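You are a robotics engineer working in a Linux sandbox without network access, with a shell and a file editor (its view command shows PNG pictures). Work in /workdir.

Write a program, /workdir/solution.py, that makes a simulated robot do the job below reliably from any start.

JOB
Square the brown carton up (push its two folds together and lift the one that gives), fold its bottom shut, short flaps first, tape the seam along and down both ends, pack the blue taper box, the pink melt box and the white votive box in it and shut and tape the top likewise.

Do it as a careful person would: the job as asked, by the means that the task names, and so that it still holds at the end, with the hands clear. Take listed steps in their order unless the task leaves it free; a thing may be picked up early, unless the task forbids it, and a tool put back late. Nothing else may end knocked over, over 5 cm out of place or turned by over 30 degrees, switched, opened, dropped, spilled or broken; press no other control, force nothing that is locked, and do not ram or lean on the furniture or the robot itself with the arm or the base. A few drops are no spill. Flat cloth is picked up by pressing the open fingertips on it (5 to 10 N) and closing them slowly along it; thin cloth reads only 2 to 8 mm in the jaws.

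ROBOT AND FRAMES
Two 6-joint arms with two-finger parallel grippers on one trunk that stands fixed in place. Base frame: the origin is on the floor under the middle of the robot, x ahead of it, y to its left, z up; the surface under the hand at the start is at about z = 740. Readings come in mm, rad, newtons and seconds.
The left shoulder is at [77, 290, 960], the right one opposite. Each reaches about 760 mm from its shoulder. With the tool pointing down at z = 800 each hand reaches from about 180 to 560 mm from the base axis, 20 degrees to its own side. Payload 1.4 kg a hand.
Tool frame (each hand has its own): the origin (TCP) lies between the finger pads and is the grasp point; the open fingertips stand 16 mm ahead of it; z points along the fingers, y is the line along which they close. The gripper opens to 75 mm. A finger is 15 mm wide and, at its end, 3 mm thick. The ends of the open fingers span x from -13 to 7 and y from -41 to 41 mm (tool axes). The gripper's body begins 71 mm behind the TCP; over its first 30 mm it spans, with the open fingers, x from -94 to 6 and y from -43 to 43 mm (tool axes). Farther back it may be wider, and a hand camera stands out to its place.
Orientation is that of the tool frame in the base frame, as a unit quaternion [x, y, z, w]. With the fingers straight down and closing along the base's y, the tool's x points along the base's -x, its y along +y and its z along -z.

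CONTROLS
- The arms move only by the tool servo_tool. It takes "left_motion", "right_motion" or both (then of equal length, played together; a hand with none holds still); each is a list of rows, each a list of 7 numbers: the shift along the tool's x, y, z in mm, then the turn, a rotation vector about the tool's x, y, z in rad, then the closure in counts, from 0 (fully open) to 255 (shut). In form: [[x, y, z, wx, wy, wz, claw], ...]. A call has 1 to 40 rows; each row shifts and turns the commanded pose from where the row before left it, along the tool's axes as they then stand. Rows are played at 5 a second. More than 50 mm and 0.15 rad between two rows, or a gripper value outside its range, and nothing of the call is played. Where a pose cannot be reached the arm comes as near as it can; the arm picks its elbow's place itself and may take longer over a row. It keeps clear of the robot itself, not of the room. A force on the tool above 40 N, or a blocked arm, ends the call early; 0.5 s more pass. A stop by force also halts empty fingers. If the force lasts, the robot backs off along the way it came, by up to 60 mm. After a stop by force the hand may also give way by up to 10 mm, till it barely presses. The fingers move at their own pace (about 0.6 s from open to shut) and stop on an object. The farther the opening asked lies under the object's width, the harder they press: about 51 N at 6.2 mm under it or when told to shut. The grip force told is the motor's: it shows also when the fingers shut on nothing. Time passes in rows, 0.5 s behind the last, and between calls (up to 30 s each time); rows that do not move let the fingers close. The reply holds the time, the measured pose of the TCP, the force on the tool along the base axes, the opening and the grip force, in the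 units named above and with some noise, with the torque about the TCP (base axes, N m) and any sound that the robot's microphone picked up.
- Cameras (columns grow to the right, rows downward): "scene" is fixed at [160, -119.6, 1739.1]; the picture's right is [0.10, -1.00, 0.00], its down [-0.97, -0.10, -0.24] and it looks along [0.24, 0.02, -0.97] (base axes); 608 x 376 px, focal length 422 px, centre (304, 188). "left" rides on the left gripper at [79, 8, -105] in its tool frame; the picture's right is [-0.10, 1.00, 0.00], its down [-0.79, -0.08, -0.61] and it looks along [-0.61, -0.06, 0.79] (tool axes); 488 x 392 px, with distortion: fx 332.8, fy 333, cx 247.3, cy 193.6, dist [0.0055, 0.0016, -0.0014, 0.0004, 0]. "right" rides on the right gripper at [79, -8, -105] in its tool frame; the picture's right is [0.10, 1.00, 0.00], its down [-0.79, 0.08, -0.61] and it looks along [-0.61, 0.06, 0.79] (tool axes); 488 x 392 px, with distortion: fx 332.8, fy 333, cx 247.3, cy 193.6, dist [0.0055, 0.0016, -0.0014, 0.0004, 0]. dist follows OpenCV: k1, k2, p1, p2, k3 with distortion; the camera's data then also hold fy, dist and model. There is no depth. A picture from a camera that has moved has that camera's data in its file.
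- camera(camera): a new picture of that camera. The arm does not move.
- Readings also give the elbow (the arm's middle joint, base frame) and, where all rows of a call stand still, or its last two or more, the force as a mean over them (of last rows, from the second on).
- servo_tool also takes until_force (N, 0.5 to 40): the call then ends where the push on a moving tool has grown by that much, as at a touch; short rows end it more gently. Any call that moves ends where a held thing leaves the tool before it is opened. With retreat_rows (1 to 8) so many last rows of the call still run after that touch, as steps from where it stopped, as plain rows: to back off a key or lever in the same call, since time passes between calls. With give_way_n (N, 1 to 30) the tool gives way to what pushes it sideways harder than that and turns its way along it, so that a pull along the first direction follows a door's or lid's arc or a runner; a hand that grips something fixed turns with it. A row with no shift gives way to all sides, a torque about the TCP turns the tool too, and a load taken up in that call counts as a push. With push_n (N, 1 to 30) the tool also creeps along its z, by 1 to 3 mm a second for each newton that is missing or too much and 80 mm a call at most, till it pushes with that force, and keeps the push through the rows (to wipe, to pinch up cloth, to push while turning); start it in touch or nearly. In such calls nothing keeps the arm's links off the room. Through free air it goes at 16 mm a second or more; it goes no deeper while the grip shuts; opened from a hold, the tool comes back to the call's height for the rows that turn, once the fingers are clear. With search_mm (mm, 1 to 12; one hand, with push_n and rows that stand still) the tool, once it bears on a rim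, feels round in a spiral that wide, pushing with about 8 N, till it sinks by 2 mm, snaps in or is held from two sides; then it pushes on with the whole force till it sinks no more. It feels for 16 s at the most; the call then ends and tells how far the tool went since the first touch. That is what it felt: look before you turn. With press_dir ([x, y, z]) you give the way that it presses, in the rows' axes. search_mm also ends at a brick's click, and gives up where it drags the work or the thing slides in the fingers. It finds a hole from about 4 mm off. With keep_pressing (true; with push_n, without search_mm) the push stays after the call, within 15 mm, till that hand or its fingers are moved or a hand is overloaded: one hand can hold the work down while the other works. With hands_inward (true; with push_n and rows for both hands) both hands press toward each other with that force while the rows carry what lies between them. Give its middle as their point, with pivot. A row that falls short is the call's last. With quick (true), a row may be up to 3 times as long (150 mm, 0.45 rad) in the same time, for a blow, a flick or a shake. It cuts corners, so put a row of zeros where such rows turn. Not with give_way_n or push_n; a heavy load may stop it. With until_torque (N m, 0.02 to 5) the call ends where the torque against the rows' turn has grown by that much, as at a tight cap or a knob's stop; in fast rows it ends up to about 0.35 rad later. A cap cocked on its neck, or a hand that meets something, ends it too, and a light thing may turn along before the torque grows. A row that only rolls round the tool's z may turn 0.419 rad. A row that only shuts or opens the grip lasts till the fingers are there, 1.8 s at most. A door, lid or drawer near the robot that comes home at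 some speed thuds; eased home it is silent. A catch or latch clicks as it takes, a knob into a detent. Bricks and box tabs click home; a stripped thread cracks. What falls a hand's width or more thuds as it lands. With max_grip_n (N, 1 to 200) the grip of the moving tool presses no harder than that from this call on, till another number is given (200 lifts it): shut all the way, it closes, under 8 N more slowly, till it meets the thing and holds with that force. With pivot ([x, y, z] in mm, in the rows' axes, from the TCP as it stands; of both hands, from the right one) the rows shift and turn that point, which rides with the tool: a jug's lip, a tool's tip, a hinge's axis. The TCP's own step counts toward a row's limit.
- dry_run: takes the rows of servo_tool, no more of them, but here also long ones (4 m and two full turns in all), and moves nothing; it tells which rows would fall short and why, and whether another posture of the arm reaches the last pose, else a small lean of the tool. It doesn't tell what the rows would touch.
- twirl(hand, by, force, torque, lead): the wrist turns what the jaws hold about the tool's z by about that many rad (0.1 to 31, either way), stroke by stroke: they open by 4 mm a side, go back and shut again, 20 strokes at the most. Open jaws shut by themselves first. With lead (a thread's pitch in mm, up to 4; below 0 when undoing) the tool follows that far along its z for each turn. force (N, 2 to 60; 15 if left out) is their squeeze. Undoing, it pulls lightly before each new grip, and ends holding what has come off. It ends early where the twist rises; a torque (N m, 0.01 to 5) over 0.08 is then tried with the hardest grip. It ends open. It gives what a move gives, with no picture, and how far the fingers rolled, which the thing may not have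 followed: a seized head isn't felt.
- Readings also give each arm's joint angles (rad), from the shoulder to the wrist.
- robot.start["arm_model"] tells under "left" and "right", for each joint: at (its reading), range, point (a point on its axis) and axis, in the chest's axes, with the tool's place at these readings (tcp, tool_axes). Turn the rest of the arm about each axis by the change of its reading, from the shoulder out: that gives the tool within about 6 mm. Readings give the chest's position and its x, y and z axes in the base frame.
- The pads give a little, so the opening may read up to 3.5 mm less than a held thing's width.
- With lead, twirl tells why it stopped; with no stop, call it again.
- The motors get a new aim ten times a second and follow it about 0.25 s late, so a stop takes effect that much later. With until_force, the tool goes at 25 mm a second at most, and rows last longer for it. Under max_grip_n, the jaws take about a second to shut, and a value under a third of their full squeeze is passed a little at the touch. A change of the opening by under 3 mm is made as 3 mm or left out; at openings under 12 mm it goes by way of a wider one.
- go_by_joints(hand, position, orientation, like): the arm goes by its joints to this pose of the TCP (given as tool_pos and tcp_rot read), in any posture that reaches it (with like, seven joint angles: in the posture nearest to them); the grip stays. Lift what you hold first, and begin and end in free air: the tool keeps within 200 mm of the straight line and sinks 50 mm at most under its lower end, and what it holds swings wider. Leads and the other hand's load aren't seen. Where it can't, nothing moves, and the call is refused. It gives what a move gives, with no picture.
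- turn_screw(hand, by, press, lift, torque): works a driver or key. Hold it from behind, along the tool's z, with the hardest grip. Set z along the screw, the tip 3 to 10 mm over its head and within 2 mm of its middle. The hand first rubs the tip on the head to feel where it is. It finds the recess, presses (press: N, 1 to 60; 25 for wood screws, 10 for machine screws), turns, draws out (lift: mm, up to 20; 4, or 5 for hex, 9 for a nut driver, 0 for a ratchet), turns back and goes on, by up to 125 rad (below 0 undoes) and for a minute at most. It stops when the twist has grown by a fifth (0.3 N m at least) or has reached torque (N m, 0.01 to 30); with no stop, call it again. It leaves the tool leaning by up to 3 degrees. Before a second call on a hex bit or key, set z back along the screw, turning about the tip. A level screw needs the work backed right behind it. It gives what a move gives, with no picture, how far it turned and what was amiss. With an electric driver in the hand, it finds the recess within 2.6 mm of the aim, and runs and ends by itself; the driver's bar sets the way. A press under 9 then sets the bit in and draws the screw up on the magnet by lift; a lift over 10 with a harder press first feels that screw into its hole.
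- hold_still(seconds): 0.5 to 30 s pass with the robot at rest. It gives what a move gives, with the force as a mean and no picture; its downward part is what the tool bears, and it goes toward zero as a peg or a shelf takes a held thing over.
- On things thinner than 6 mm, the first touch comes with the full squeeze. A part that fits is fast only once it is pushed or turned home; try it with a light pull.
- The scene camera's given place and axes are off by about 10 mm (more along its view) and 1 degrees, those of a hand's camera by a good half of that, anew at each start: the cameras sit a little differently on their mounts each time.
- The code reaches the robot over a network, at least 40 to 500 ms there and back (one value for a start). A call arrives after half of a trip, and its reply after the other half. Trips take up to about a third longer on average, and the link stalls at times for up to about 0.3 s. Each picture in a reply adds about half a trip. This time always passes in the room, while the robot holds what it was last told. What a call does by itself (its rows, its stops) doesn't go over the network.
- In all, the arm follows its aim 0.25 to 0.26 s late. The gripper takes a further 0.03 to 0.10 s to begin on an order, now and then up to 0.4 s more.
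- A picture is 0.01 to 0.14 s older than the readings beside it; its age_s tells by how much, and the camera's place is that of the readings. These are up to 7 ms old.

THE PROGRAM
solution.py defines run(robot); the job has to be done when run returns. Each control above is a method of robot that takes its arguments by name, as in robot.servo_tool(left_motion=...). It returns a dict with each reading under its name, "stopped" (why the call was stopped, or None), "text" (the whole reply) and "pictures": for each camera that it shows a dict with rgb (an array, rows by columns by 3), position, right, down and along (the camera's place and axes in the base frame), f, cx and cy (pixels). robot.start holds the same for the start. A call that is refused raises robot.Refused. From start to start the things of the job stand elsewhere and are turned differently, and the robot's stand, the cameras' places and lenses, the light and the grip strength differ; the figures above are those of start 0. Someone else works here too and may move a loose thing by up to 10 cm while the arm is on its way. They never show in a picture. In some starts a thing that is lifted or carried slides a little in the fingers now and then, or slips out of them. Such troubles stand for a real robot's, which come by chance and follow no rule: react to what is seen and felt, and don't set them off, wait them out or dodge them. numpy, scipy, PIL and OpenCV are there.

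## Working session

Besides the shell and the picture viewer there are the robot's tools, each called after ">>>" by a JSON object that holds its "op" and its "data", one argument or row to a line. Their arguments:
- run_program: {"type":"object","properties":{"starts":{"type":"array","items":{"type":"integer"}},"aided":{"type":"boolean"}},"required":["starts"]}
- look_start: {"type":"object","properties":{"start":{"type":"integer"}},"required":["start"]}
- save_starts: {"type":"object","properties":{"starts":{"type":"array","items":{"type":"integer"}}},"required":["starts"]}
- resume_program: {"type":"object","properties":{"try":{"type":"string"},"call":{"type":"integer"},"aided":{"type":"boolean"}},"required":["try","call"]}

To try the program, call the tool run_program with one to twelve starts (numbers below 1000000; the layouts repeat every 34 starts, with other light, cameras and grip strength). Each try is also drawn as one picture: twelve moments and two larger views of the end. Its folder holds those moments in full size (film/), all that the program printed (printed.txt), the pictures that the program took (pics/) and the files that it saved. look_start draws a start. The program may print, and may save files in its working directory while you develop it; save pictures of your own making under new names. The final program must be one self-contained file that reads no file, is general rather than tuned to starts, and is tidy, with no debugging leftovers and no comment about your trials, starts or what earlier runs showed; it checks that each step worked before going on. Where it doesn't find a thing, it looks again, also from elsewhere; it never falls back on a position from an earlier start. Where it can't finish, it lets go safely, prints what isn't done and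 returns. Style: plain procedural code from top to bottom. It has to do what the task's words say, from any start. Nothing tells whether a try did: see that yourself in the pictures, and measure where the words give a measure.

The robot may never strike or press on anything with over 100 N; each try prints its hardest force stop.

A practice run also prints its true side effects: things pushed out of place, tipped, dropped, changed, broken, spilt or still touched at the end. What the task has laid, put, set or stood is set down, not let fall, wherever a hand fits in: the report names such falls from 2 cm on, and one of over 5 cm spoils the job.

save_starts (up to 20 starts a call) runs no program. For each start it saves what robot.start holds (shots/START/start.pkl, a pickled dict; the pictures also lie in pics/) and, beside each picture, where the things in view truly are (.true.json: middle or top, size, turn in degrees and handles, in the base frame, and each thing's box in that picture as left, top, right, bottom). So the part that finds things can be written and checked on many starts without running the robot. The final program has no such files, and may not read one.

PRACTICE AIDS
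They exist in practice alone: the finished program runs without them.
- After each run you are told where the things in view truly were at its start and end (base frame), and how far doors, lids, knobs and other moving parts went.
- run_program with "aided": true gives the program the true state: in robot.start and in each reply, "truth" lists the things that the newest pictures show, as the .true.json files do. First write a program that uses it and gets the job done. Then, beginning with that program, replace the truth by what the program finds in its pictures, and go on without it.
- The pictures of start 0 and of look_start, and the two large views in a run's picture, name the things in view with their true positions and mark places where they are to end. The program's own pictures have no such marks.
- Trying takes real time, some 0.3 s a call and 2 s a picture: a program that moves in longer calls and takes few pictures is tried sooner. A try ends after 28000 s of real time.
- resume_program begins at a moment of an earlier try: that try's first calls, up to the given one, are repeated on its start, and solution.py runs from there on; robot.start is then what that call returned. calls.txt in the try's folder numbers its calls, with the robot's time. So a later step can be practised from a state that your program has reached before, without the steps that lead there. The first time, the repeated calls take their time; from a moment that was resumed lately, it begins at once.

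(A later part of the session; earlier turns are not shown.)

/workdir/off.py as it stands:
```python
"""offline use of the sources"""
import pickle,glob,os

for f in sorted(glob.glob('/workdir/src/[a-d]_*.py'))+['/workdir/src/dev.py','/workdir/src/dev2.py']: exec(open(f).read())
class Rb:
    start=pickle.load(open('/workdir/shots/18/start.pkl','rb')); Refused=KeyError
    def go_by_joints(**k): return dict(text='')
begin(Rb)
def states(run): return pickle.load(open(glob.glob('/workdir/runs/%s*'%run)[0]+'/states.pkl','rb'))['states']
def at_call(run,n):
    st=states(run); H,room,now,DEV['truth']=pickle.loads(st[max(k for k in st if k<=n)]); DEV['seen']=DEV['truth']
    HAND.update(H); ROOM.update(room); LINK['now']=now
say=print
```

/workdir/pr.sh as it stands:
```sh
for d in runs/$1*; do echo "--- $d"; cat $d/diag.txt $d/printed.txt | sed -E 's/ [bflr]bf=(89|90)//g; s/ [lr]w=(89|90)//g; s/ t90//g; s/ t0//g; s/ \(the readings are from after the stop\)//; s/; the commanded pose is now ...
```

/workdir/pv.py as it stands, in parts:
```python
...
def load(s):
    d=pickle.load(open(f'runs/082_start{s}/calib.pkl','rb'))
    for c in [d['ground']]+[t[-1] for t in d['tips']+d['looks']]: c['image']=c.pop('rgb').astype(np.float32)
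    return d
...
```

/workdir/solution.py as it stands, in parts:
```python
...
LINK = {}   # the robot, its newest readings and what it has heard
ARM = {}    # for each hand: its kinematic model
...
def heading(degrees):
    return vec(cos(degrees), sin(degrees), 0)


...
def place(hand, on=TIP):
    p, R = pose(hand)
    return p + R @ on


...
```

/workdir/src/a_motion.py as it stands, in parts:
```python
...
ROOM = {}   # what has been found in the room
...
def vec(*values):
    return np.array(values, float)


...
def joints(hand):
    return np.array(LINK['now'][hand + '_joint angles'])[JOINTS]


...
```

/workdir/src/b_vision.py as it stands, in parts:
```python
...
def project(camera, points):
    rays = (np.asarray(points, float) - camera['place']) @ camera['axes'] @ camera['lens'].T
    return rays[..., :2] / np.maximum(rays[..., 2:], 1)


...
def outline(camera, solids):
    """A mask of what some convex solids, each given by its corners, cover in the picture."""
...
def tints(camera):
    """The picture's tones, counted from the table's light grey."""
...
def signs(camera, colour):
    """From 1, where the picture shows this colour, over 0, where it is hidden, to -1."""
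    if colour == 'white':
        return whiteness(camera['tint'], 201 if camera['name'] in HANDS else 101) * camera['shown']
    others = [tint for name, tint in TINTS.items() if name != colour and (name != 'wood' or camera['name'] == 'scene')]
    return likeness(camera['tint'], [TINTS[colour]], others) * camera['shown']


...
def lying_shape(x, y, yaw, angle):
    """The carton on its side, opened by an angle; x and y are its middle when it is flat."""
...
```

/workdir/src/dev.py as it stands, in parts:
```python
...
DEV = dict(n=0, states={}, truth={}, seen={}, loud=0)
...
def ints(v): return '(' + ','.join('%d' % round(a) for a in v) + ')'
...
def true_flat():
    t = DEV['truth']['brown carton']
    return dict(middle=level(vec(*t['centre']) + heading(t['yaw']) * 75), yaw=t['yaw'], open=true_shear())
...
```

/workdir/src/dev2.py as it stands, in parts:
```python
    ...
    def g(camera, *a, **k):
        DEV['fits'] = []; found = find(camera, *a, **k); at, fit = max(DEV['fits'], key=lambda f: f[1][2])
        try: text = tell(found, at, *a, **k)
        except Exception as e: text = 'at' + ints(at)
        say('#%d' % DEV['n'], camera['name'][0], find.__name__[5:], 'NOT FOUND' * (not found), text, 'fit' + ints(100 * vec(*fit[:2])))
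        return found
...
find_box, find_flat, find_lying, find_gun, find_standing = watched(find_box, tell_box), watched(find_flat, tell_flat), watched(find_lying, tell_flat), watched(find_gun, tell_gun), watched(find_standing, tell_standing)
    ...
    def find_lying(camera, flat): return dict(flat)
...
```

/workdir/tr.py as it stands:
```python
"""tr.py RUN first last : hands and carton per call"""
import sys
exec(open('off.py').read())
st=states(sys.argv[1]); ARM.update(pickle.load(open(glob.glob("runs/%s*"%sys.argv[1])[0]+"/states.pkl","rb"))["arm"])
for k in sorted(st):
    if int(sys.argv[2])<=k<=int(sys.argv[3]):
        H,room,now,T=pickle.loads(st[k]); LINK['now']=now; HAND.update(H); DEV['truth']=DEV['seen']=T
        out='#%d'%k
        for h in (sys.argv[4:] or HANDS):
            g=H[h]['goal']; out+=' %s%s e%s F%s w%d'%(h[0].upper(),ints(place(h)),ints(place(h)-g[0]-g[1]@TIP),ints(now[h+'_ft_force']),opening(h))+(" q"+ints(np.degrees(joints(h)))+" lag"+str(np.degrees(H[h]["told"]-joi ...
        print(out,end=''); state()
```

```bash
cd /workdir; cat >> off.py <<'EOF'
def rundir(run): return glob.glob('/workdir/runs/%s'%run)[0] if glob.glob('/workdir/runs/%s'%run) else glob.glob('/workdir/runs/%s*'%run)[0]
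def states(run): return pickle.load(open(rundir(run)+'/states.pkl','rb'))['states']
def shots(run): return pickle.load(open(rundir(run)+'/shots.pkl','rb'))
def revive(c):
    a=cv2.imdecode(c['png'],cv2.IMREAD_UNCHANGED); c=dict(c,image=a[...,:3].astype(np.float32),shown=a[...,3]); c['tint']=tints(c)
    DEV['truth']=c['truth']; DEV['seen']={k:c['truth'][k] for k in c['seen']}; ROOM.clear(); ROOM.update(pickle.loads(c['room'])); return c
def shot(run,n): return revive(min(shots(run),key=lambda c:abs(c['n']-n)))
def crop(c,centre,solids=(),half=260,size=400,ev=None):
    im=c['image'].copy() if ev is None else np.dstack([(ev+1)*127]*3).astype(np.float32)
    u=project(c,centre); r=half*c['lens'][0,0]/((centre-c['place'])@c['axes'][:,2]); k=size/(2*r)
    M=np.array([[k,0,size/2-k*u[0]],[0,k,size/2-k*u[1]]]); im=cv2.warpAffine(im,M,(size,size),flags=cv2.INTER_CUBIC)
    c2=dict(c,image=im,lens=np.vstack([M,[0,0,1]])@c['lens'])
    for s,col in zip(solids,((255,0,0),(0,255,0),(0,0,255))):
        m=outline(c2,s); im[(m-cv2.erode(m,np.ones((3,3))))>0]=col
    return im
def save(ims,n=4,name='view/m.png'):
    ims=ims+[ims[0]*0]*(-len(ims)%n)
    cv2.imwrite(name,np.vstack([np.hstack(ims[i:i+n]) for i in range(0,len(ims),n)])[:,:,::-1].clip(0,255).astype(np.uint8))
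def label(im,t): cv2.putText(im,str(t),(4,16),0,0.55,(255,255,0),2); return im
EOF
sed -i 's/^st=states(sys.argv\[1\]); ARM.update(pickle.load(open(glob.glob("runs\/%s\*"%sys.argv\[1\])\[0\]+/st=states(sys.argv[1]); ARM.update(pickle.load(open(rundir(sys.argv[1])+/' tr.py
sed -i 's/for d in runs\/$1\*;/for d in $(ls -d runs\/$1 2>\/dev\/null || ls -d runs\/$1*);/' pr.sh
cat > t38.py <<'EOF'
exec(open('off.py').read())
ims=[]
for run,n in (('090_start8',125),('090_start29',134),('090_start31',121),('090_start0',151)):
    c=shot(run,n); t=true_flat(); f=find_lying(c,ROOM['flat']); print([(ints(a),ints([100*b[0],100*b[1],b[2]/100])) for a,b in DEV['fits']])
    S=[lying_shape(*g['middle'][:2],g['yaw'],g['open']) for g in (f,t)]
    ims+=[crop(c,t['middle'],S,size=320),crop(c,t['middle'],S,size=320,ev=signs(c,'card'))]
save(ims)
EOF
python t38.py
```

```text
#2 s lying  (483,-81,-108,83) err(69,38,90,-52) fit(53,65)
[('(552,-43,-18,-32)', '(53,65,481)'), ('(486,-69,-108,80)', '(47,99,402)'), ('(483,-78,-108,84)', '(52,100,421)'), ('(480,-87,-109,88)', '(53,95,409)')]
#2 s lying  (533,-125,-93,84) err(57,53,89,-63) fit(47,84)
[('(590,-72,-4,-21)', '(47,84,452)'), ('(534,-125,-93,84)', '(48,98,404)'), ('(534,-125,-93,84)', '(48,99,405)'), ('(532,-130,-94,88)', '(49,93,392)')]
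#2 s lying  (346,-95,-83,2) err(126,26,-11,0) fit(71,100)
[('(472,-69,-94,3)', '(70,100,720)'), ('(472,-69,-94,3)', '(70,100,718)'), ('(472,-69,-94,2)', '(71,100,721)'), ('(464,-108,-53,88)', '(43,35,361)')]
#2 s lying  (472,-100,-103,84) err(70,75,92,-68) fit(47,84)
[('(542,-26,-11,-16)', '(47,84,467)'), ('(478,-72,-102,74)', '(48,82,392)'), ('(478,-72,-102,74)', '(48,82,393)'), ('(470,-109,-101,88)', '(48,87,393)')]
```

View /workdir/view/m.png

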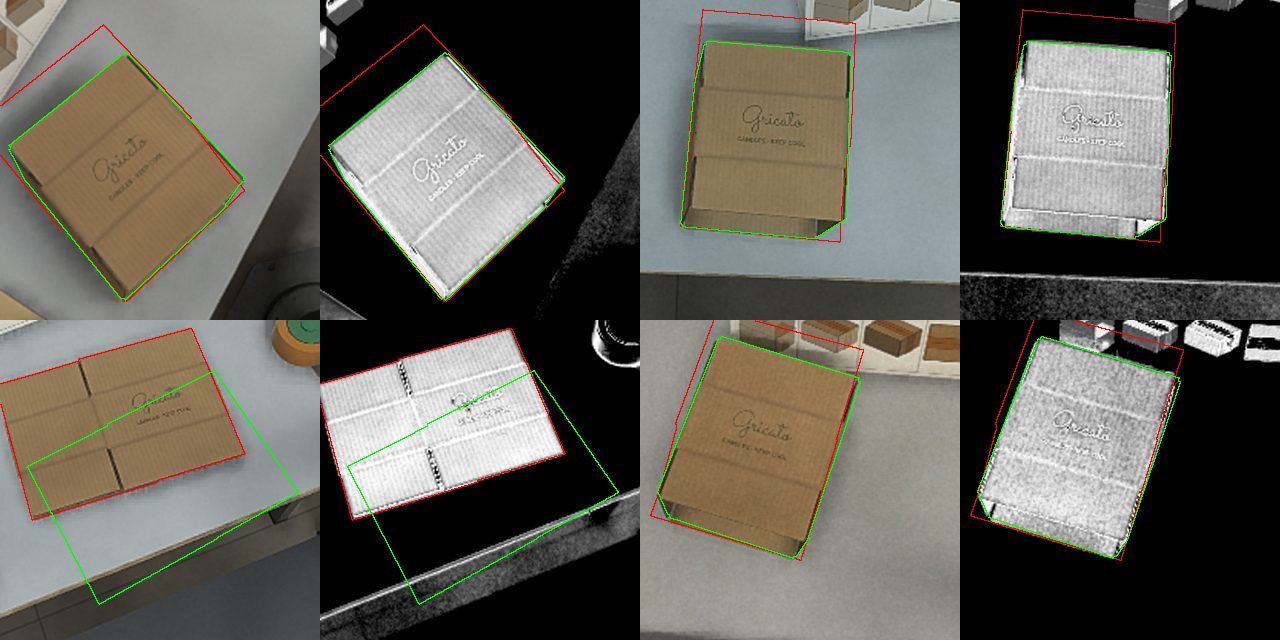

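```bash
cd /workdir; python tr.py 090_start0 97 104 left; python tr.py 090_start0 112 118 left; python tr.py 090_start0 127 137 left | cut -c1-150; echo; python tr.py 090_start31 97 118 | cut -c1-150
```

```text
#97 L(308,-69,787) e(-4,1,-3) F(1,0,1) w0  root(460,-60,742) y-92 t0
#98 L(310,-68,750) e(-2,3,-4) F(-1,-2,2) w0  root(460,-60,742) y-92 t0
#99 L(309,-67,737) e(-3,4,-3) F(-2,0,13) w0  root(460,-60,742) y-92 t0
#100 L(319,-62,739) e(0,8,-5) F(-2,3,2) w0  root(460,-60,742) y-92 t0
#101 L(328,-78,750) e(3,-7,6) F(-2,4,2) w0  root(460,-60,742) y-92 t0
#102 L(331,-77,748) e(-11,-5,5) F(-8,6,5) w0  root(460,-60,742) y-92 t0
#103 L(330,-76,745) e(-9,-4,4) F(-6,0,16) w0  root(460,-60,742) y-92 t0
#112 L(307,-69,789) e(-6,1,-1) F(-1,0,2) w0  root(462,-60,742) y-92 t0
#113 L(311,-69,752) e(-2,1,-2) F(0,-2,2) w0  root(462,-60,742) y-92 t0
#114 L(308,-69,737) e(-5,1,-3) F(-1,0,12) w0  root(462,-60,742) y-92 t0
#115 L(318,-63,740) e(-1,7,-4) F(-1,2,1) w0  root(462,-60,742) y-92 t0
#116 L(327,-76,749) e(1,-5,5) F(-2,4,1) w0  root(462,-60,742) y-92 t0
#117 L(335,-77,749) e(-9,-6,7) F(-6,5,6) w0  root(462,-60,742) y-92 t0
#118 L(333,-77,746) e(-9,-6,5) F(-5,1,18) w0  root(462,-60,742) y-92 t0
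#127 L(308,-65,790) e(-4,1,0) F(0,0,1) w0  root(461,-58,742) y-93 t0
#128 L(310,-64,753) e(-2,2,-1) F(0,0,2) w0  root(461,-58,742) y-93 t0
#129 L(307,-63,737) e(-5,3,-3) F(-2,-2,11) w0  root(461,-58,742) y-93 t0
#130 L(317,-67,743) e(-2,0,-1) F(-2,2,2) w0  root(461,-58,742) y-93 t0
#131 L(326,-68,745) e(1,-2,1) F(-1,4,2) w0  root(461,-58,742) y-93 t0
#132 L(333,-68,742) e(-10,0,-1) F(-7,5,5) w0  root(461,-58,742) y-93 t0
#133 L(331,-67,739) e(-9,0,-2) F(-4,0,15) w0  root(461,-58,742) y-93 t0
#134 L(331,-67,739) e(-9,0,-2) F(-3,0,15) w0  root(461,-58,742) y-93 t0
#135 L(331,-67,739) e(-9,0,-2) F(-4,0,16) w0  root(461,-58,742) y-93 t0
#136 L(331,-67,739) e(-9,0,-2) F(-4,-1,14) w0  root(461,-58,742) y-93 t0
#137 L(331,-67,739) e(-9,0,-2) F(-4,1,15) w0  root(461,-58,742) y-93 t0

#97 L(317,-20,785) e(-6,-1,-5) F(0,0,2) w0 R(508,-33,812) e(-4,6,-3) F(0,1,2) w0  root(337,-21,742) y-83 t0
#98 L(321,-18,751) e(-2,1,-3) F(0,-1,2) w0 R(510,-42,754) e(-2,-2,-4) F(-1,1,1) w0  root(337,-21,742) y-83 t0
#99 L(319,-18,737) e(-4,2,-3) F(-1,-1,11) w0 R(510,-42,746) e(-3,-3,-3) F(-3,0,18) w0  root(337,-21,742) y-83 t0
#100 L(330,-17,742) e(0,3,-2) F(-3,3,2) w0 R(510,-42,745) e(-3,-3,-4) F(-3,0,20) w0  root(337,-21,742) y-83 t0
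#101 L(336,-22,744) e(0,-2,0) F(-2,2,2) w0 R(510,-42,746) e(-3,-3,-3) F(-2,0,19) w0  root(337,-21,742) y-83 t0
#102 L(340,-17,740) e(-14,4,-2) F(-8,5,7) w0 R(510,-42,745) e(-3,-3,-4) F(-2,0,19) w0  root(337,-21,742) y-83 t0
#103 L(337,-19,738) e(-9,2,-3) F(-2,0,12) w0 R(510,-42,745) e(-3,-3,-4) F(-2,-1,19) w0  root(337,-21,742) y-83 t0
#104 L(337,-18,738) e(-10,2,-3) F(-2,-1,12) w0 R(512,-43,789) e(2,0,3) F(-1,0,-3) w0  root(337,-21,742) y-83 t0
#105 L(337,-18,738) e(-10,2,-3) F(-2,-1,10) w0 R(399,-288,784) e(0,1,-1) F(1,0,3) w0  root(337,-21,742) y-83 t0
#106 L(337,-18,738) e(-10,2,-3) F(-2,-1,11) w0 R(400,-290,750) e(0,-1,-2) F(0,0,1) w0  root(337,-21,742) y-83 t0
#107 L(337,-18,738) e(-10,2,-3) F(-2,-1,11) w0 R(400,-287,738) e(1,0,0) F(0,-1,2) w0  root(337,-21,742) y-83 t0
#108 L(338,-18,738) e(-9,3,-3) F(-1,-1,10) w0 R(402,-261,740) e(1,2,0) F(3,-5,-2) w0  root(337,-21,742) y-83 t0
#109 L(339,-16,738) e(-8,5,-3) F(-1,0,9) w0 R(405,-252,778) e(4,3,-2) F(0,-5,-4) w0  root(337,-21,742) y-83 t0 lw=16
#110 L(335,-18,736) e(-12,3,-5) F(-3,3,19) w0 R(398,-215,823) e(-3,10,4) F(0,-1,-3) w0  root(337,-21,742) y-83 t0
#111 L(336,-18,736) e(-11,3,-5) F(-3,3,18) w0 R(401,-182,851) e(0,6,3) F(5,-2,-2) w0  root(337,-21,742) y-83 t0
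#112 L(336,-18,736) e(-11,3,-5) F(-4,4,19) w0 R(400,-141,870) e(-1,6,3) F(5,-1,-1) w0  root(337,-21,742) y-83 t0
#113 L(336,-18,736) e(-11,3,-5) F(-4,4,18) w0 R(401,-95,875) e(-1,6,4) F(5,-1,0) w0  root(337,-21,742) y-83 t0
#114 L(336,-18,736) e(-11,3,-5) F(-4,4,18) w0 R(403,-31,853) e(-2,6,5) F(-5,-2,1) w0  root(337,-21,742) y-83 t0
#115 L(336,-18,736) e(-11,3,-5) F(-3,5,20) w0 R(406,8,810) e(-1,7,4) F(-6,-3,2) w0  root(337,-21,742) y-83 t0
#116 L(336,-17,736) e(-11,3,-5) F(-4,5,19) w0 R(398,-196,842) e(-3,2,1) F(-5,2,1) w0  root(337,-21,742) y-83 t0
#117 L(336,-17,736) e(-11,3,-5) F(-3,5,19) w0 R(397,-256,902) e(2,0,-1) F(-1,1,-2) w0  root(337,-21,742) y-83 t0
#118 L(314,43,829) e(2,-2,3) F(1,-2,0) w0 R(394,-256,903) e(-1,0,1) F(0,1,-2) w0  root(337,-21,742) y-83 t0
```

```bash
cd /workdir; for s in 7 27 33 12 20 26; do G='^!!|lying' W=150 sh pr.sh 090_start$s | sed 's/square the carton up: //; s/open_carton:1467 square_up:951//; s/the force on the tool passed its limit at/F/' | grep -v pack| head -${H:-11} | cut -c1-110; done
```

```text
--- runs/090_start7
#92 s lying  (488,-135,-79,2) err(2,0,0,0) fit(67,99)
#101 s lying  (470,-88,-90,2) err(1,0,-1,0) fit(69,100)
#127 s lying  (478,-59,-101,84) err(2,0,0,1) fit(50,100)
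#129 s lying  (478,-59,-101,84) err(2,0,0,1) fit(50,100)
!! #168 crease that flap: stopped in row 4 (right hand): the held thing left the tool; the comma crease_short:
--- runs/090_start27
#86 s lying  (409,-216,-98,2) err(-3,0,0,2) fit(80,97)
#95 s lying  (460,-131,-92,2) err(-2,1,0,0) fit(78,100)
#121 s lying  (465,-127,-91,2) err(-3,1,0,1) fit(78,100)
!! #121 the carton did not stay open open_carton:1468
#124 s lying  (465,-127,-91,2) err(-2,1,0,0) fit(78,100)
#150 s lying  (480,-94,-102,86) err(1,4,0,-2) fit(68,71)
#152 s lying  (480,-94,-102,86) err(2,4,0,-2) fit(68,71)
--- runs/090_start33
#103 s lying  (485,-271,-89,2) err(-1,-1,-1,0) fit(52,99)
#115 s lying  (460,-142,-95,2) err(-2,1,-1,1) fit(60,99)
#142 s lying  (474,-118,-100,84) err(0,1,0,0) fit(40,88)
#144 s lying  (474,-118,-100,84) err(0,1,0,0) fit(40,88)
!! #488 crease that flap: the fingers did not get astride the wall crease_short:1483 crease_flap:1119
!! #503 crease that flap: the flap at the near end did not give crease_short:1483 crease_flap:1125
!! #518 crease that flap: the flap at the near end did not give crease_short:1483 crease_flap:1125
--- runs/090_start12
#93 s lying  (476,-305,-99,2) err(-1,0,-2,2) fit(59,83)
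#105 s lying  (520,-141,-90,2) err(3,2,0,2) fit(62,98)
!! #113 a move fell short square_up:951 pin_lower_layer:921 travel:466
#119 s lying  (520,-141,-90,2) err(3,1,0,2) fit(62,98)
!! #127 a move fell short square_up:951 pin_lower_layer:921 travel:466
#132 s lying  (520,-141,-90,2) err(4,1,0,0) fit(62,97)
!! #140 a move fell short square_up:951 pin_lower_layer:921 travel:466
#146 s lying  (520,-141,-90,2) err(4,1,0,1) fit(62,97)
!! #154 a move fell short square_up:951 pin_lower_layer:921 travel:466
#160 s lying  (520,-141,-90,2) err(4,1,0,1) fit(63,97)
--- runs/090_start20
#105 s lying  (513,-259,-42,2) err(2,-3,1,-2) fit(66,88)
!! #112 stopped in row 2 (right hand): the force on the tool passed its limit  open_carton:1462 drag_flat:889
#121 s lying  (520,-260,-38,2) err(2,-3,0,-2) fit(66,87)
!! #127 stopped in row 4 (right hand): the force on the tool passed its limit  open_carton:1462 drag_flat:888
#136 s lying  (524,-262,-37,2) err(2,-3,0,-1) fit(66,87)
!! #146 stopped in row 3 (left hand): the arm was blocked (hand on something o open_carton:1462 drag_flat:897
#152 s lying  (538,-167,-70,2) err(2,-4,0,-2) fit(63,98)
#164 s lying  (507,-130,-85,2) err(1,-4,0,-2) fit(62,98)
!! #172 stopped in row 38 (right hand): the arm was blocked; the commanded pos square_up:951 pin_lower_layer:9
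#182 s lying  (507,-130,-85,2) err(0,-4,0,-2) fit(62,99)
--- runs/090_start26
#82 s lying  (449,-151,11,2) err(2,0,180,-2) fit(74,95)
#92 s lying  (452,-121,83,2) err(0,-1,-180,-1) fit(74,98)
!! #100 the fingertip missed the lower flap  pin_lower_layer:931
#107 s lying  (451,-122,83,2) err(1,-1,180,-2) fit(73,98)
!! #115 the fingertip missed the lower flap  pin_lower_layer:931
#122 s lying  (449,-124,82,2) err(2,-2,-180,0) fit(74,98)
!! #130 the fingertip missed the lower flap  pin_lower_layer:931
#137 s lying  (451,-125,81,2) err(0,-1,-179,-1) fit(74,98)
!! #145 the fingertip missed the lower flap  pin_lower_layer:931
#152 s lying  (450,-125,81,2) err(1,-1,-180,-1) fit(74,98)
```

```bash
cd /workdir; cat > t39.py <<'EOF'
exec(open('off.py').read())
import sys
for d in sorted(glob.glob('runs/%s_*'%sys.argv[1])):
    D=pickle.load(open(d+'/states.pkl','rb')); ARM.update(D['arm']); W=D['where']; st=D['states']
    ns=[n for n in sorted(W) if W[n].startswith('pin_lower_layer')]
    groups=[]
    for n in ns:
        if groups and n-groups[-1][-1]<3: groups[-1].append(n)
        else: groups.append([n])
    for g in groups:
        out=''; z0=None
        for n in g:
            if n not in st: continue
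            H,room,now,T=pickle.loads(st[n]); LINK['now']=now; f=room['flat']; right,ahead=heading(f['yaw']),heading(f['yaw']+90)
            p=place('left')-(f['middle']-right*60-ahead*125.5)
            line=int(W[n].split(':')[1])
            if line==int(sys.argv[2]): z0=p[2]; out+=' z0=%.1f'%z0
            elif z0 is not None and line<int(sys.argv[2])+9: out+=' (%.0f,%.0f,%.1f)'%(p@ahead,p@right,p[2]-z0)
        later=[pickle.loads(st[k]) for k in st if g[-1]<k<g[-1]+30]
        if out: print(d[9:],g[0],out,'opened' if any(l[1]['flat']['open']>10 for l in later) else '')
EOF
sed -n 923p solution.py; python t39.py 090 923 | grep -v start26
```

```text
    play(dict(left=[way(foot, pin, -Z * force) for force in (0, 4, 10)],
start0 96  z0=-3.1 (-13,-8,2.1) (-4,7,12.7) (-0,5,10.8) (-2,5,8.3) 
start0 111  z0=-3.1 (-15,-7,2.6) (-6,5,11.6) (2,6,12.1) (0,6,9.3) 
start0 126  z0=-3.0 (-15,1,6.2) (-6,2,8.3) (1,1,4.9) (-1,0,2.4) opened
start20 194  z0=-5.3 (-11,-1,7.3) (-7,-1,6.4) (-1,-0,5.9) (-3,1,3.2) opened
start20 271  z0=-5.4 (-12,-1,7.7) (-7,-2,6.4) (1,-1,5.7) (-2,-0,2.7) opened
start23 136  z0=-3.1 (-12,-2,4.5) (-7,-0,6.3) (3,-0,4.4) (2,-1,2.5) opened
start27 96  z0=-3.2 (-11,-1,6.6) (-6,1,8.6) (2,0,4.6) (0,-1,1.9) 
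start27 125  z0=-3.2 (-13,-1,5.5) (-6,2,9.0) (2,1,4.5) (0,0,2.3) opened
start29 109  z0=-1.4 (-20,1,2.4) (-3,-2,9.6) (1,-3,5.0) (-2,-2,2.1) opened
start31 96  z0=-3.2 (-13,-3,4.9) (-7,2,6.7) (-3,-3,3.2) (-5,-2,1.3) 
start31 125  z0=-3.5 (-13,-1,4.8) (-7,-0,6.7) (-2,-3,3.1) (-5,-2,1.6) 
start31 163  z0=-3.1 (-14,-2,3.6) (-7,1,7.5) (-1,-1,3.9) (-4,-1,1.8) 
start33 116  z0=-3.0 (-13,-5,4.0) (-4,2,10.8) (0,2,4.8) (-1,1,3.1) opened
start7 102  z0=-4.6 (-13,-2,4.7) (-8,1,6.9) (1,1,4.9) (-1,1,2.5) opened
start8 100  z0=-3.5 (-12,-1,6.0) (-7,-0,5.8) (-2,-1,4.1) (-5,-1,1.5) opened
```

```bash
cd /workdir; G='#1(0[5-9]|1[0-3]) ' W=260 sh pr.sh 090_start12;  G='#12[3-8] ' W=260 sh pr.sh 090_start23; Q=1 python tr.py 090_start12 105 113 left| cut -c1-150;  Q=1 python tr.py 090_start20 106 112 right| cut -c1-150
```

```text
--- runs/090_start12
#105 s lying  (520,-141,-90,2) err(3,2,0,2) fit(62,98)
   #107 pin_lower_layer:921 left hand out of reach, approached as far as the arm can: row 27 (row 27: the arm would meet the other arm; short by 17.0 mm and 0.052 rad)
   #111 pin_lower_layer:921 left hand out of reach, approached as far as the arm can: row 27 (row 27: the arm would meet the other arm; short by 11.0 mm and 0.035 rad)
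!! #113 square the carton up: a move fell short square_up:951 pin_lower_layer:921 travel:466
--- runs/090_start23
   #126 pin_lower_layer:923 left hand out of reach, approached as far as the arm can: row 5 (row 5: the arm would meet the robot's body; short by 3.0 mm and 0.017 rad)
!! #128 square the carton up: a move fell short open_carton:1467 square_up:951 pin_lower_layer:923
#105 L(57,598,1026) e(-3,0,0) F(1,4,3) w0 q(-89,-5,94,71,93,-2) lag[-0.5 -1.2  1.2  0.9 -0.  -1. ]  root(520,-66,742) y-90 t0
#106 L(57,597,1026) e(-3,-2,0) F(1,3,3) w0 q(-89,-5,95,71,93,-2) lag[-0.5 -1.2  0.8  0.9 -0.  -0.9]  root(520,-66,742) y-90 t0
#109 L(433,-13,887) e(0,0,0) F(0,0,0) w0 q(51,30,91,31,108,-55) lag[0.1 0.  0.  0.  0.  0. ]  root(520,-66,742) y-90 t0
#110 L(57,599,1026) e(-3,1,0) F(-1,4,1) w0 q(-90,-5,95,70,92,-3) lag[-0.  -1.4  0.8  1.4 -1.3  1.3]  root(520,-66,742) y-90 t0
#113 L(425,-16,920) e(0,0,0) F(0,0,0) w0 q(52,28,87,38,108,-55) lag[-0.1  0.1  0.   0.1 -0.1  0.1]  root(520,-66,742) y-90 t0
#107 R(30,-567,1019) e(-6,1,-2) F(0,0,0) w0 q(-100,-5,96,68,91,-1) lag[-0.   0.3 -0.6 -0.4  0.3 -0.2]  root(457,-209,742) y-42 t0
#108 R(587,-379,803) e(13,5,13) F(-7,2,4) w0 q(-10,71,28,70,89,1) lag[-0.1  4.8 -4.2  4.1 -0.6 -0.5]  root(456,-208,745) y-42 t2
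#109 R(591,-383,786) e(18,1,32) F(-22,6,12) w0 q(-10,73,28,67,89,0) lag[-0.7  6.7 -3.6  3.9  1.5 -1.4]  root(460,-215,742) y-38 t0
#112 R(569,-377,759) e(0,0,0) F(2,0,0) w0 q(-10,75,31,68,89,1) lag[-0.1  0.  -0.9  0.3  0.  -0.1]  root(461,-214,742) y-38 t0
```

```bash
cd /workdir; G='.' W=120 sh pr.sh 090_start20 | sed -n '2,32p' | grep -v '^   #'; python - <<'EOF'
exec(open('off.py').read())
ims=[]
for n in (30,60,80,105,121):
    c=shot('090_start20',n); print(c['n'],c['name'],end='; '); ims.append(label(crop(c,vec(540,-180,740),half=400,size=380),c['n']))
save(ims,3)
EOF
```

```text
 #3 3s == 0 calibrate the arms and cameras root(491,-165,742) y-63
#5 s flat  (525,-232,-63,2) err(8,7,1,0) fit(60,96)
#33 s flat  (525,-232,-63,2) err(8,7,1,0) fit(60,96)
 #34 91s == 1 find the things root(491,-165,742) y-63
#35 s flat  (525,-232,-63,2) err(1,-3,0,0) fit(62,95)
#36 s box  blue (461,105,191) err(0,-2,0) fit(53,100)
#37 s box  pink (436,-2,177) err(2,-2,1) fit(93,99)
#38 s box  white (672,-43,108) err(0,-3,1) fit(74,100)
#39 s gun  (593,-530,6) err(7,-2,1) fit(60,100)
 #41 96s == 2 put a box aside root(491,-165,742) y-63
#43 l box  blue (461,105,191) err(-1,0,0) fit(59,97)
 #52 123s == 3 put a box aside root(491,-165,742) y-63
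#54 l box  pink (436,-2,177) err(0,0,0) fit(86,100)
#61 l box  pink (475,37,174) err(-1,-3,0) fit(79,76)
#63 l box  pink (475,37,174) err(0,1,0) fit(85,100)
 #72 168s == 4 put a box aside root(491,-165,742) y-63
#76 s box  white (636,-48,140) err(0,-2,0) fit(75,100)
#80 s box  white (577,-83,164) err(0,-2,-1) fit(76,100)
#84 s box  white (565,-1,133) err(0,-2,0) fit(78,100)
#88 s box  white (517,-35,168) err(0,-2,0) fit(77,100)
#92 s box  white (503,43,153) err(1,-3,0) fit(77,100)
#94 l box  white (503,43,153) err(0,3,1) fit(42,93)
 #103 299s == 5 square the carton up root(457,-209,742) y-42
#105 s lying  (513,-259,-42,2) err(2,-3,1,-2) fit(66,88)
!! #112 square the carton up: stopped in row 2 (right hand): the force on the tool passed its limit  open_carton:1462 dr
  root(461,-214,742) y-38
#121 s lying  (520,-260,-38,2) err(2,-3,0,-2) fit(66,87)
!! #127 square the carton up: stopped in row 4 (right hand): the force on the tool passed its limit  open_carton:1462 dr
29 right; 61 left; 80 scene; 105 scene; 121 scene; 
```

View /workdir/view/m.png

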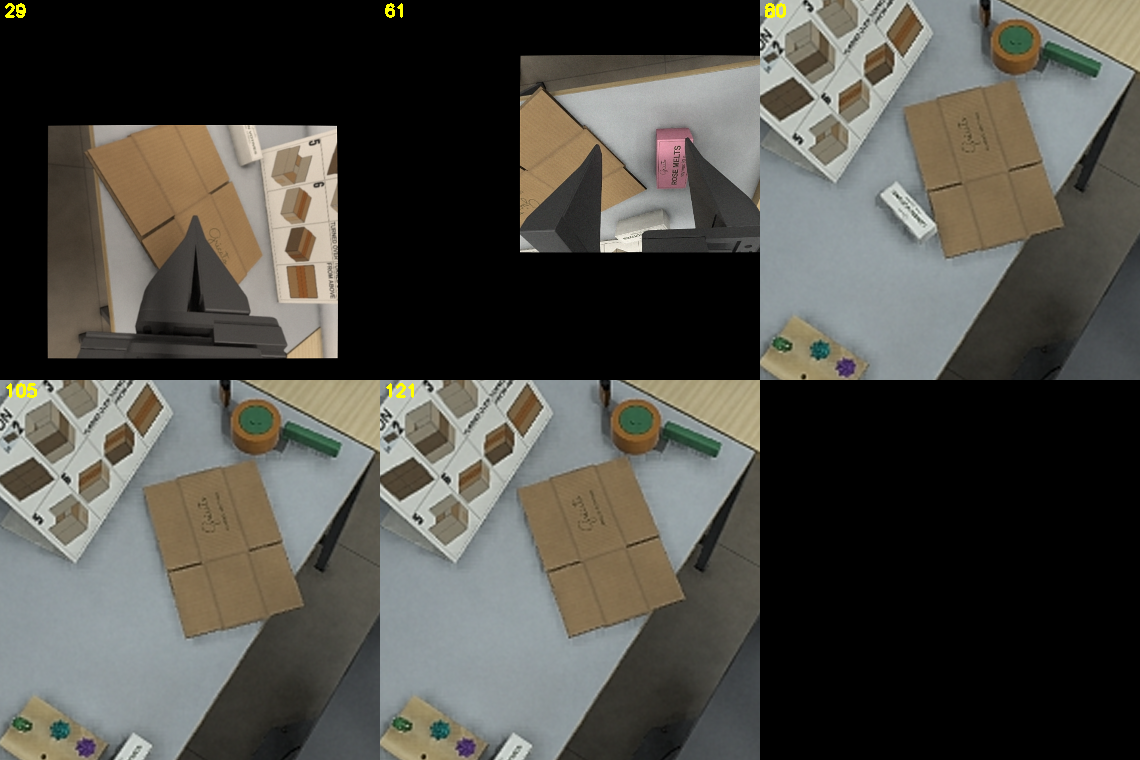

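```bash
cd /workdir; cat > t40.py <<'EOF'
exec(open('off.py').read())
print(np.degrees(ARM['left']['range']).T)
rows=[]
for d in sorted(glob.glob('runs/090_*')):
    D=pickle.load(open(d+'/states.pkl','rb')); ARM.update(D['arm']); W=D['where']; st=D['states']
    for n,w,errs in D['log']:
        H,room,now,T=pickle.loads(st[n]); LINK['now']=now
        for h,(e,free) in errs.items():
            q=np.degrees(joints(h)); lag=np.degrees(H[h]['told'])-q
            if np.degrees(H[h]['told'][2])<37: rows.append((np.degrees(H[h]['told'][2]),'%s#%d %s %s told3=%d q%s lag%s e%s F%s'%(d[14:],n,w,h[0],np.degrees(H[h]['told'][2]),ints(q[1:4]),ints(lag[1:4]),ints(e),ints(now[h+'_ft_force']))))
for r in sorted(rows)[:45]: print(r[1])
EOF
python t40.py;  python tr.py 090_start20 107 109 left
```

```text
[[-148.  -88.    2.  -88.    2. -118.]
 [ 173.  118.  175.   88.  178.  118.]]
0#157 drag_flat:888 r told3=11 q(83,17,55) lag(3,-5,3) e(-3,-3,-7) F(-1,0,0)
33#106 drag_flat:888 l told3=12 q(82,20,53) lag(6,-8,3) e(-1,3,9) F(0,0,2)
31#194 drag_flat:888 r told3=12 q(80,24,49) lag(7,-12,6) e(-9,-3,-7) F(-9,-2,1)
29#101 drag_flat:888 l told3=12 q(78,27,49) lag(9,-15,7) e(-7,4,-1) F(-5,5,2)
26#85 drag_flat:888 l told3=12 q(80,23,56) lag(6,-10,6) e(-3,0,-4) F(-5,2,1)
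20#139 drag_flat:888 l told3=13 q(78,21,52) lag(8,-8,7) e(10,-15,29) F(-3,1,6)
12#97 drag_flat:888 l told3=13 q(83,21,43) lag(5,-7,3) e(-3,5,0) F(-4,3,2)
33#104 drag_flat:887 l told3=14 q(76,25,51) lag(6,-10,4) e(-4,-5,4) F(-1,1,1)
0#156 drag_flat:887 r told3=14 q(79,17,56) lag(2,-3,2) e(9,5,-2) F(-3,-1,1)
8#93 drag_flat:888 l told3=14 q(81,20,53) lag(5,-5,3) e(2,-5,5) F(-3,2,6)
31#193 drag_flat:887 r told3=14 q(76,22,51) lag(5,-7,2) e(0,1,0) F(-5,-3,1)
20#137 drag_flat:887 l told3=14 q(81,16,60) lag(1,-1,-2) e(-6,1,-12) F(1,0,0)
20#123 drag_flat:887 l told3=14 q(78,20,56) lag(3,-5,3) e(4,-11,1) F(-3,4,1)
29#99 drag_flat:887 l told3=14 q(75,27,50) lag(7,-12,5) e(-6,-7,-2) F(0,1,1)
26#83 drag_flat:887 l told3=14 q(76,23,58) lag(5,-8,3) e(0,-5,3) F(-1,0,1)
12#95 drag_flat:887 l told3=15 q(78,22,44) lag(5,-7,3) e(0,-4,5) F(0,0,2)
20#107 drag_flat:887 l told3=15 q(78,20,57) lag(2,-5,3) e(3,-9,-6) F(-3,4,2)
8#91 drag_flat:887 l told3=15 q(80,15,59) lag(0,0,-2) e(-3,-2,-9) F(0,0,1)
20#109 drag_flat:888 l told3=15 q(79,23,54) lag(6,-8,4) e(1,-7,7) F(-6,6,6)
20#245 drag_flat:888 l told3=15 q(80,21,59) lag(4,-6,2) e(-10,-4,3) F(-15,3,5)
20#243 drag_flat:887 l told3=16 q(76,23,58) lag(4,-6,2) e(-1,-9,-1) F(-7,3,1)
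20#316 drag_flat:887 l told3=16 q(76,23,58) lag(4,-6,4) e(4,-10,-4) F(-6,2,0)
20#155 drag_flat:888 l told3=17 q(83,19,62) lag(1,-2,1) e(-6,1,-12) F(-7,3,4)
20#153 drag_flat:887 l told3=17 q(76,23,61) lag(3,-6,2) e(-1,-6,-6) F(-1,1,0)
33#249 fold_flap:1090 l told3=17 q(57,22,83) lag(3,-4,1) e(-5,3,-5) F(-3,4,-2)
7#409 lift_off:378 r told3=18 q(52,17,53) lag(-1,2,0) e(-1,0,40) F(-2,-1,-1)
7#421 lift_off:378 r told3=18 q(54,19,54) lag(-2,-1,1) e(3,-1,14) F(1,0,-1)
27#248 fold_flap:1090 l told3=19 q(61,17,80) lag(0,2,-1) e(1,-5,-10) F(-2,3,0)
12#86 take_box:1223 l told3=19 q(70,23,81) lag(-1,-3,2) e(2,-1,6) F(4,-2,-3)
7#251 fold_flap:1090 l told3=19 q(57,21,81) lag(2,-1,0) e(-10,0,-3) F(-4,4,-1)
12#48 take_box:1223 l told3=19 q(72,22,82) lag(-2,-2,2) e(0,0,-1) F(1,0,-3)
23#103 take_box:1216 l told3=19 q(80,18,75) lag(1,1,-2) e(3,-1,4) F(-3,1,2)
29#64 take_box:1223 l told3=19 q(68,26,76) lag(1,-7,5) e(4,-2,10) F(7,-4,-2)
0#79 take_box:1223 l told3=19 q(69,24,78) lag(-1,-4,3) e(2,-2,7) F(4,-2,-3)
23#102 take_box:1215 l told3=19 q(74,20,78) lag(2,0,-1) e(1,-3,6) F(-1,1,1)
12#83 take_box:1215 l told3=19 q(72,27,78) lag(5,-8,3) e(-3,6,-3) F(-5,4,-1)
0#77 take_box:1216 l told3=19 q(79,21,75) lag(2,-2,1) e(-1,2,1) F(-5,3,2)
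29#61 take_box:1215 l told3=19 q(74,24,74) lag(3,-4,2) e(5,-2,-1) F(0,0,1)
31#77 take_box:1216 l told3=19 q(80,20,73) lag(1,0,-1) e(1,0,-1) F(-1,2,1)
7#62 take_box:1223 l told3=19 q(71,20,81) lag(-3,-1,1) e(2,-1,7) F(0,0,-4)
29#62 take_box:1216 l told3=19 q(79,24,72) lag(3,-4,3) e(-3,0,-3) F(1,-1,1)
26#75 take_box:1223 l told3=19 q(69,23,81) lag(-1,-4,3) e(6,-1,11) F(5,-1,-3)
20#98 take_box:1223 l told3=19 q(69,27,75) lag(1,-7,5) e(-1,2,-2) F(-2,1,-4)
0#76 take_box:1215 l told3=19 q(72,24,77) lag(4,-4,1) e(0,-2,4) F(2,-1,1)
7#59 take_box:1215 l told3=19 q(72,25,78) lag(4,-5,1) e(-5,-1,-1) F(-4,2,1)
#107 L(458,-148,784) e(3,-9,-6) F(-3,4,2) w0  root(457,-209,742) y-42 t0
#108 L(452,-142,769) e(-3,-2,-21) F(1,-1,-1) w0  root(456,-208,745) y-42 t2
#109 L(456,-147,761) e(1,-7,7) F(-6,6,6) w0  root(460,-215,742) y-38 t0
```

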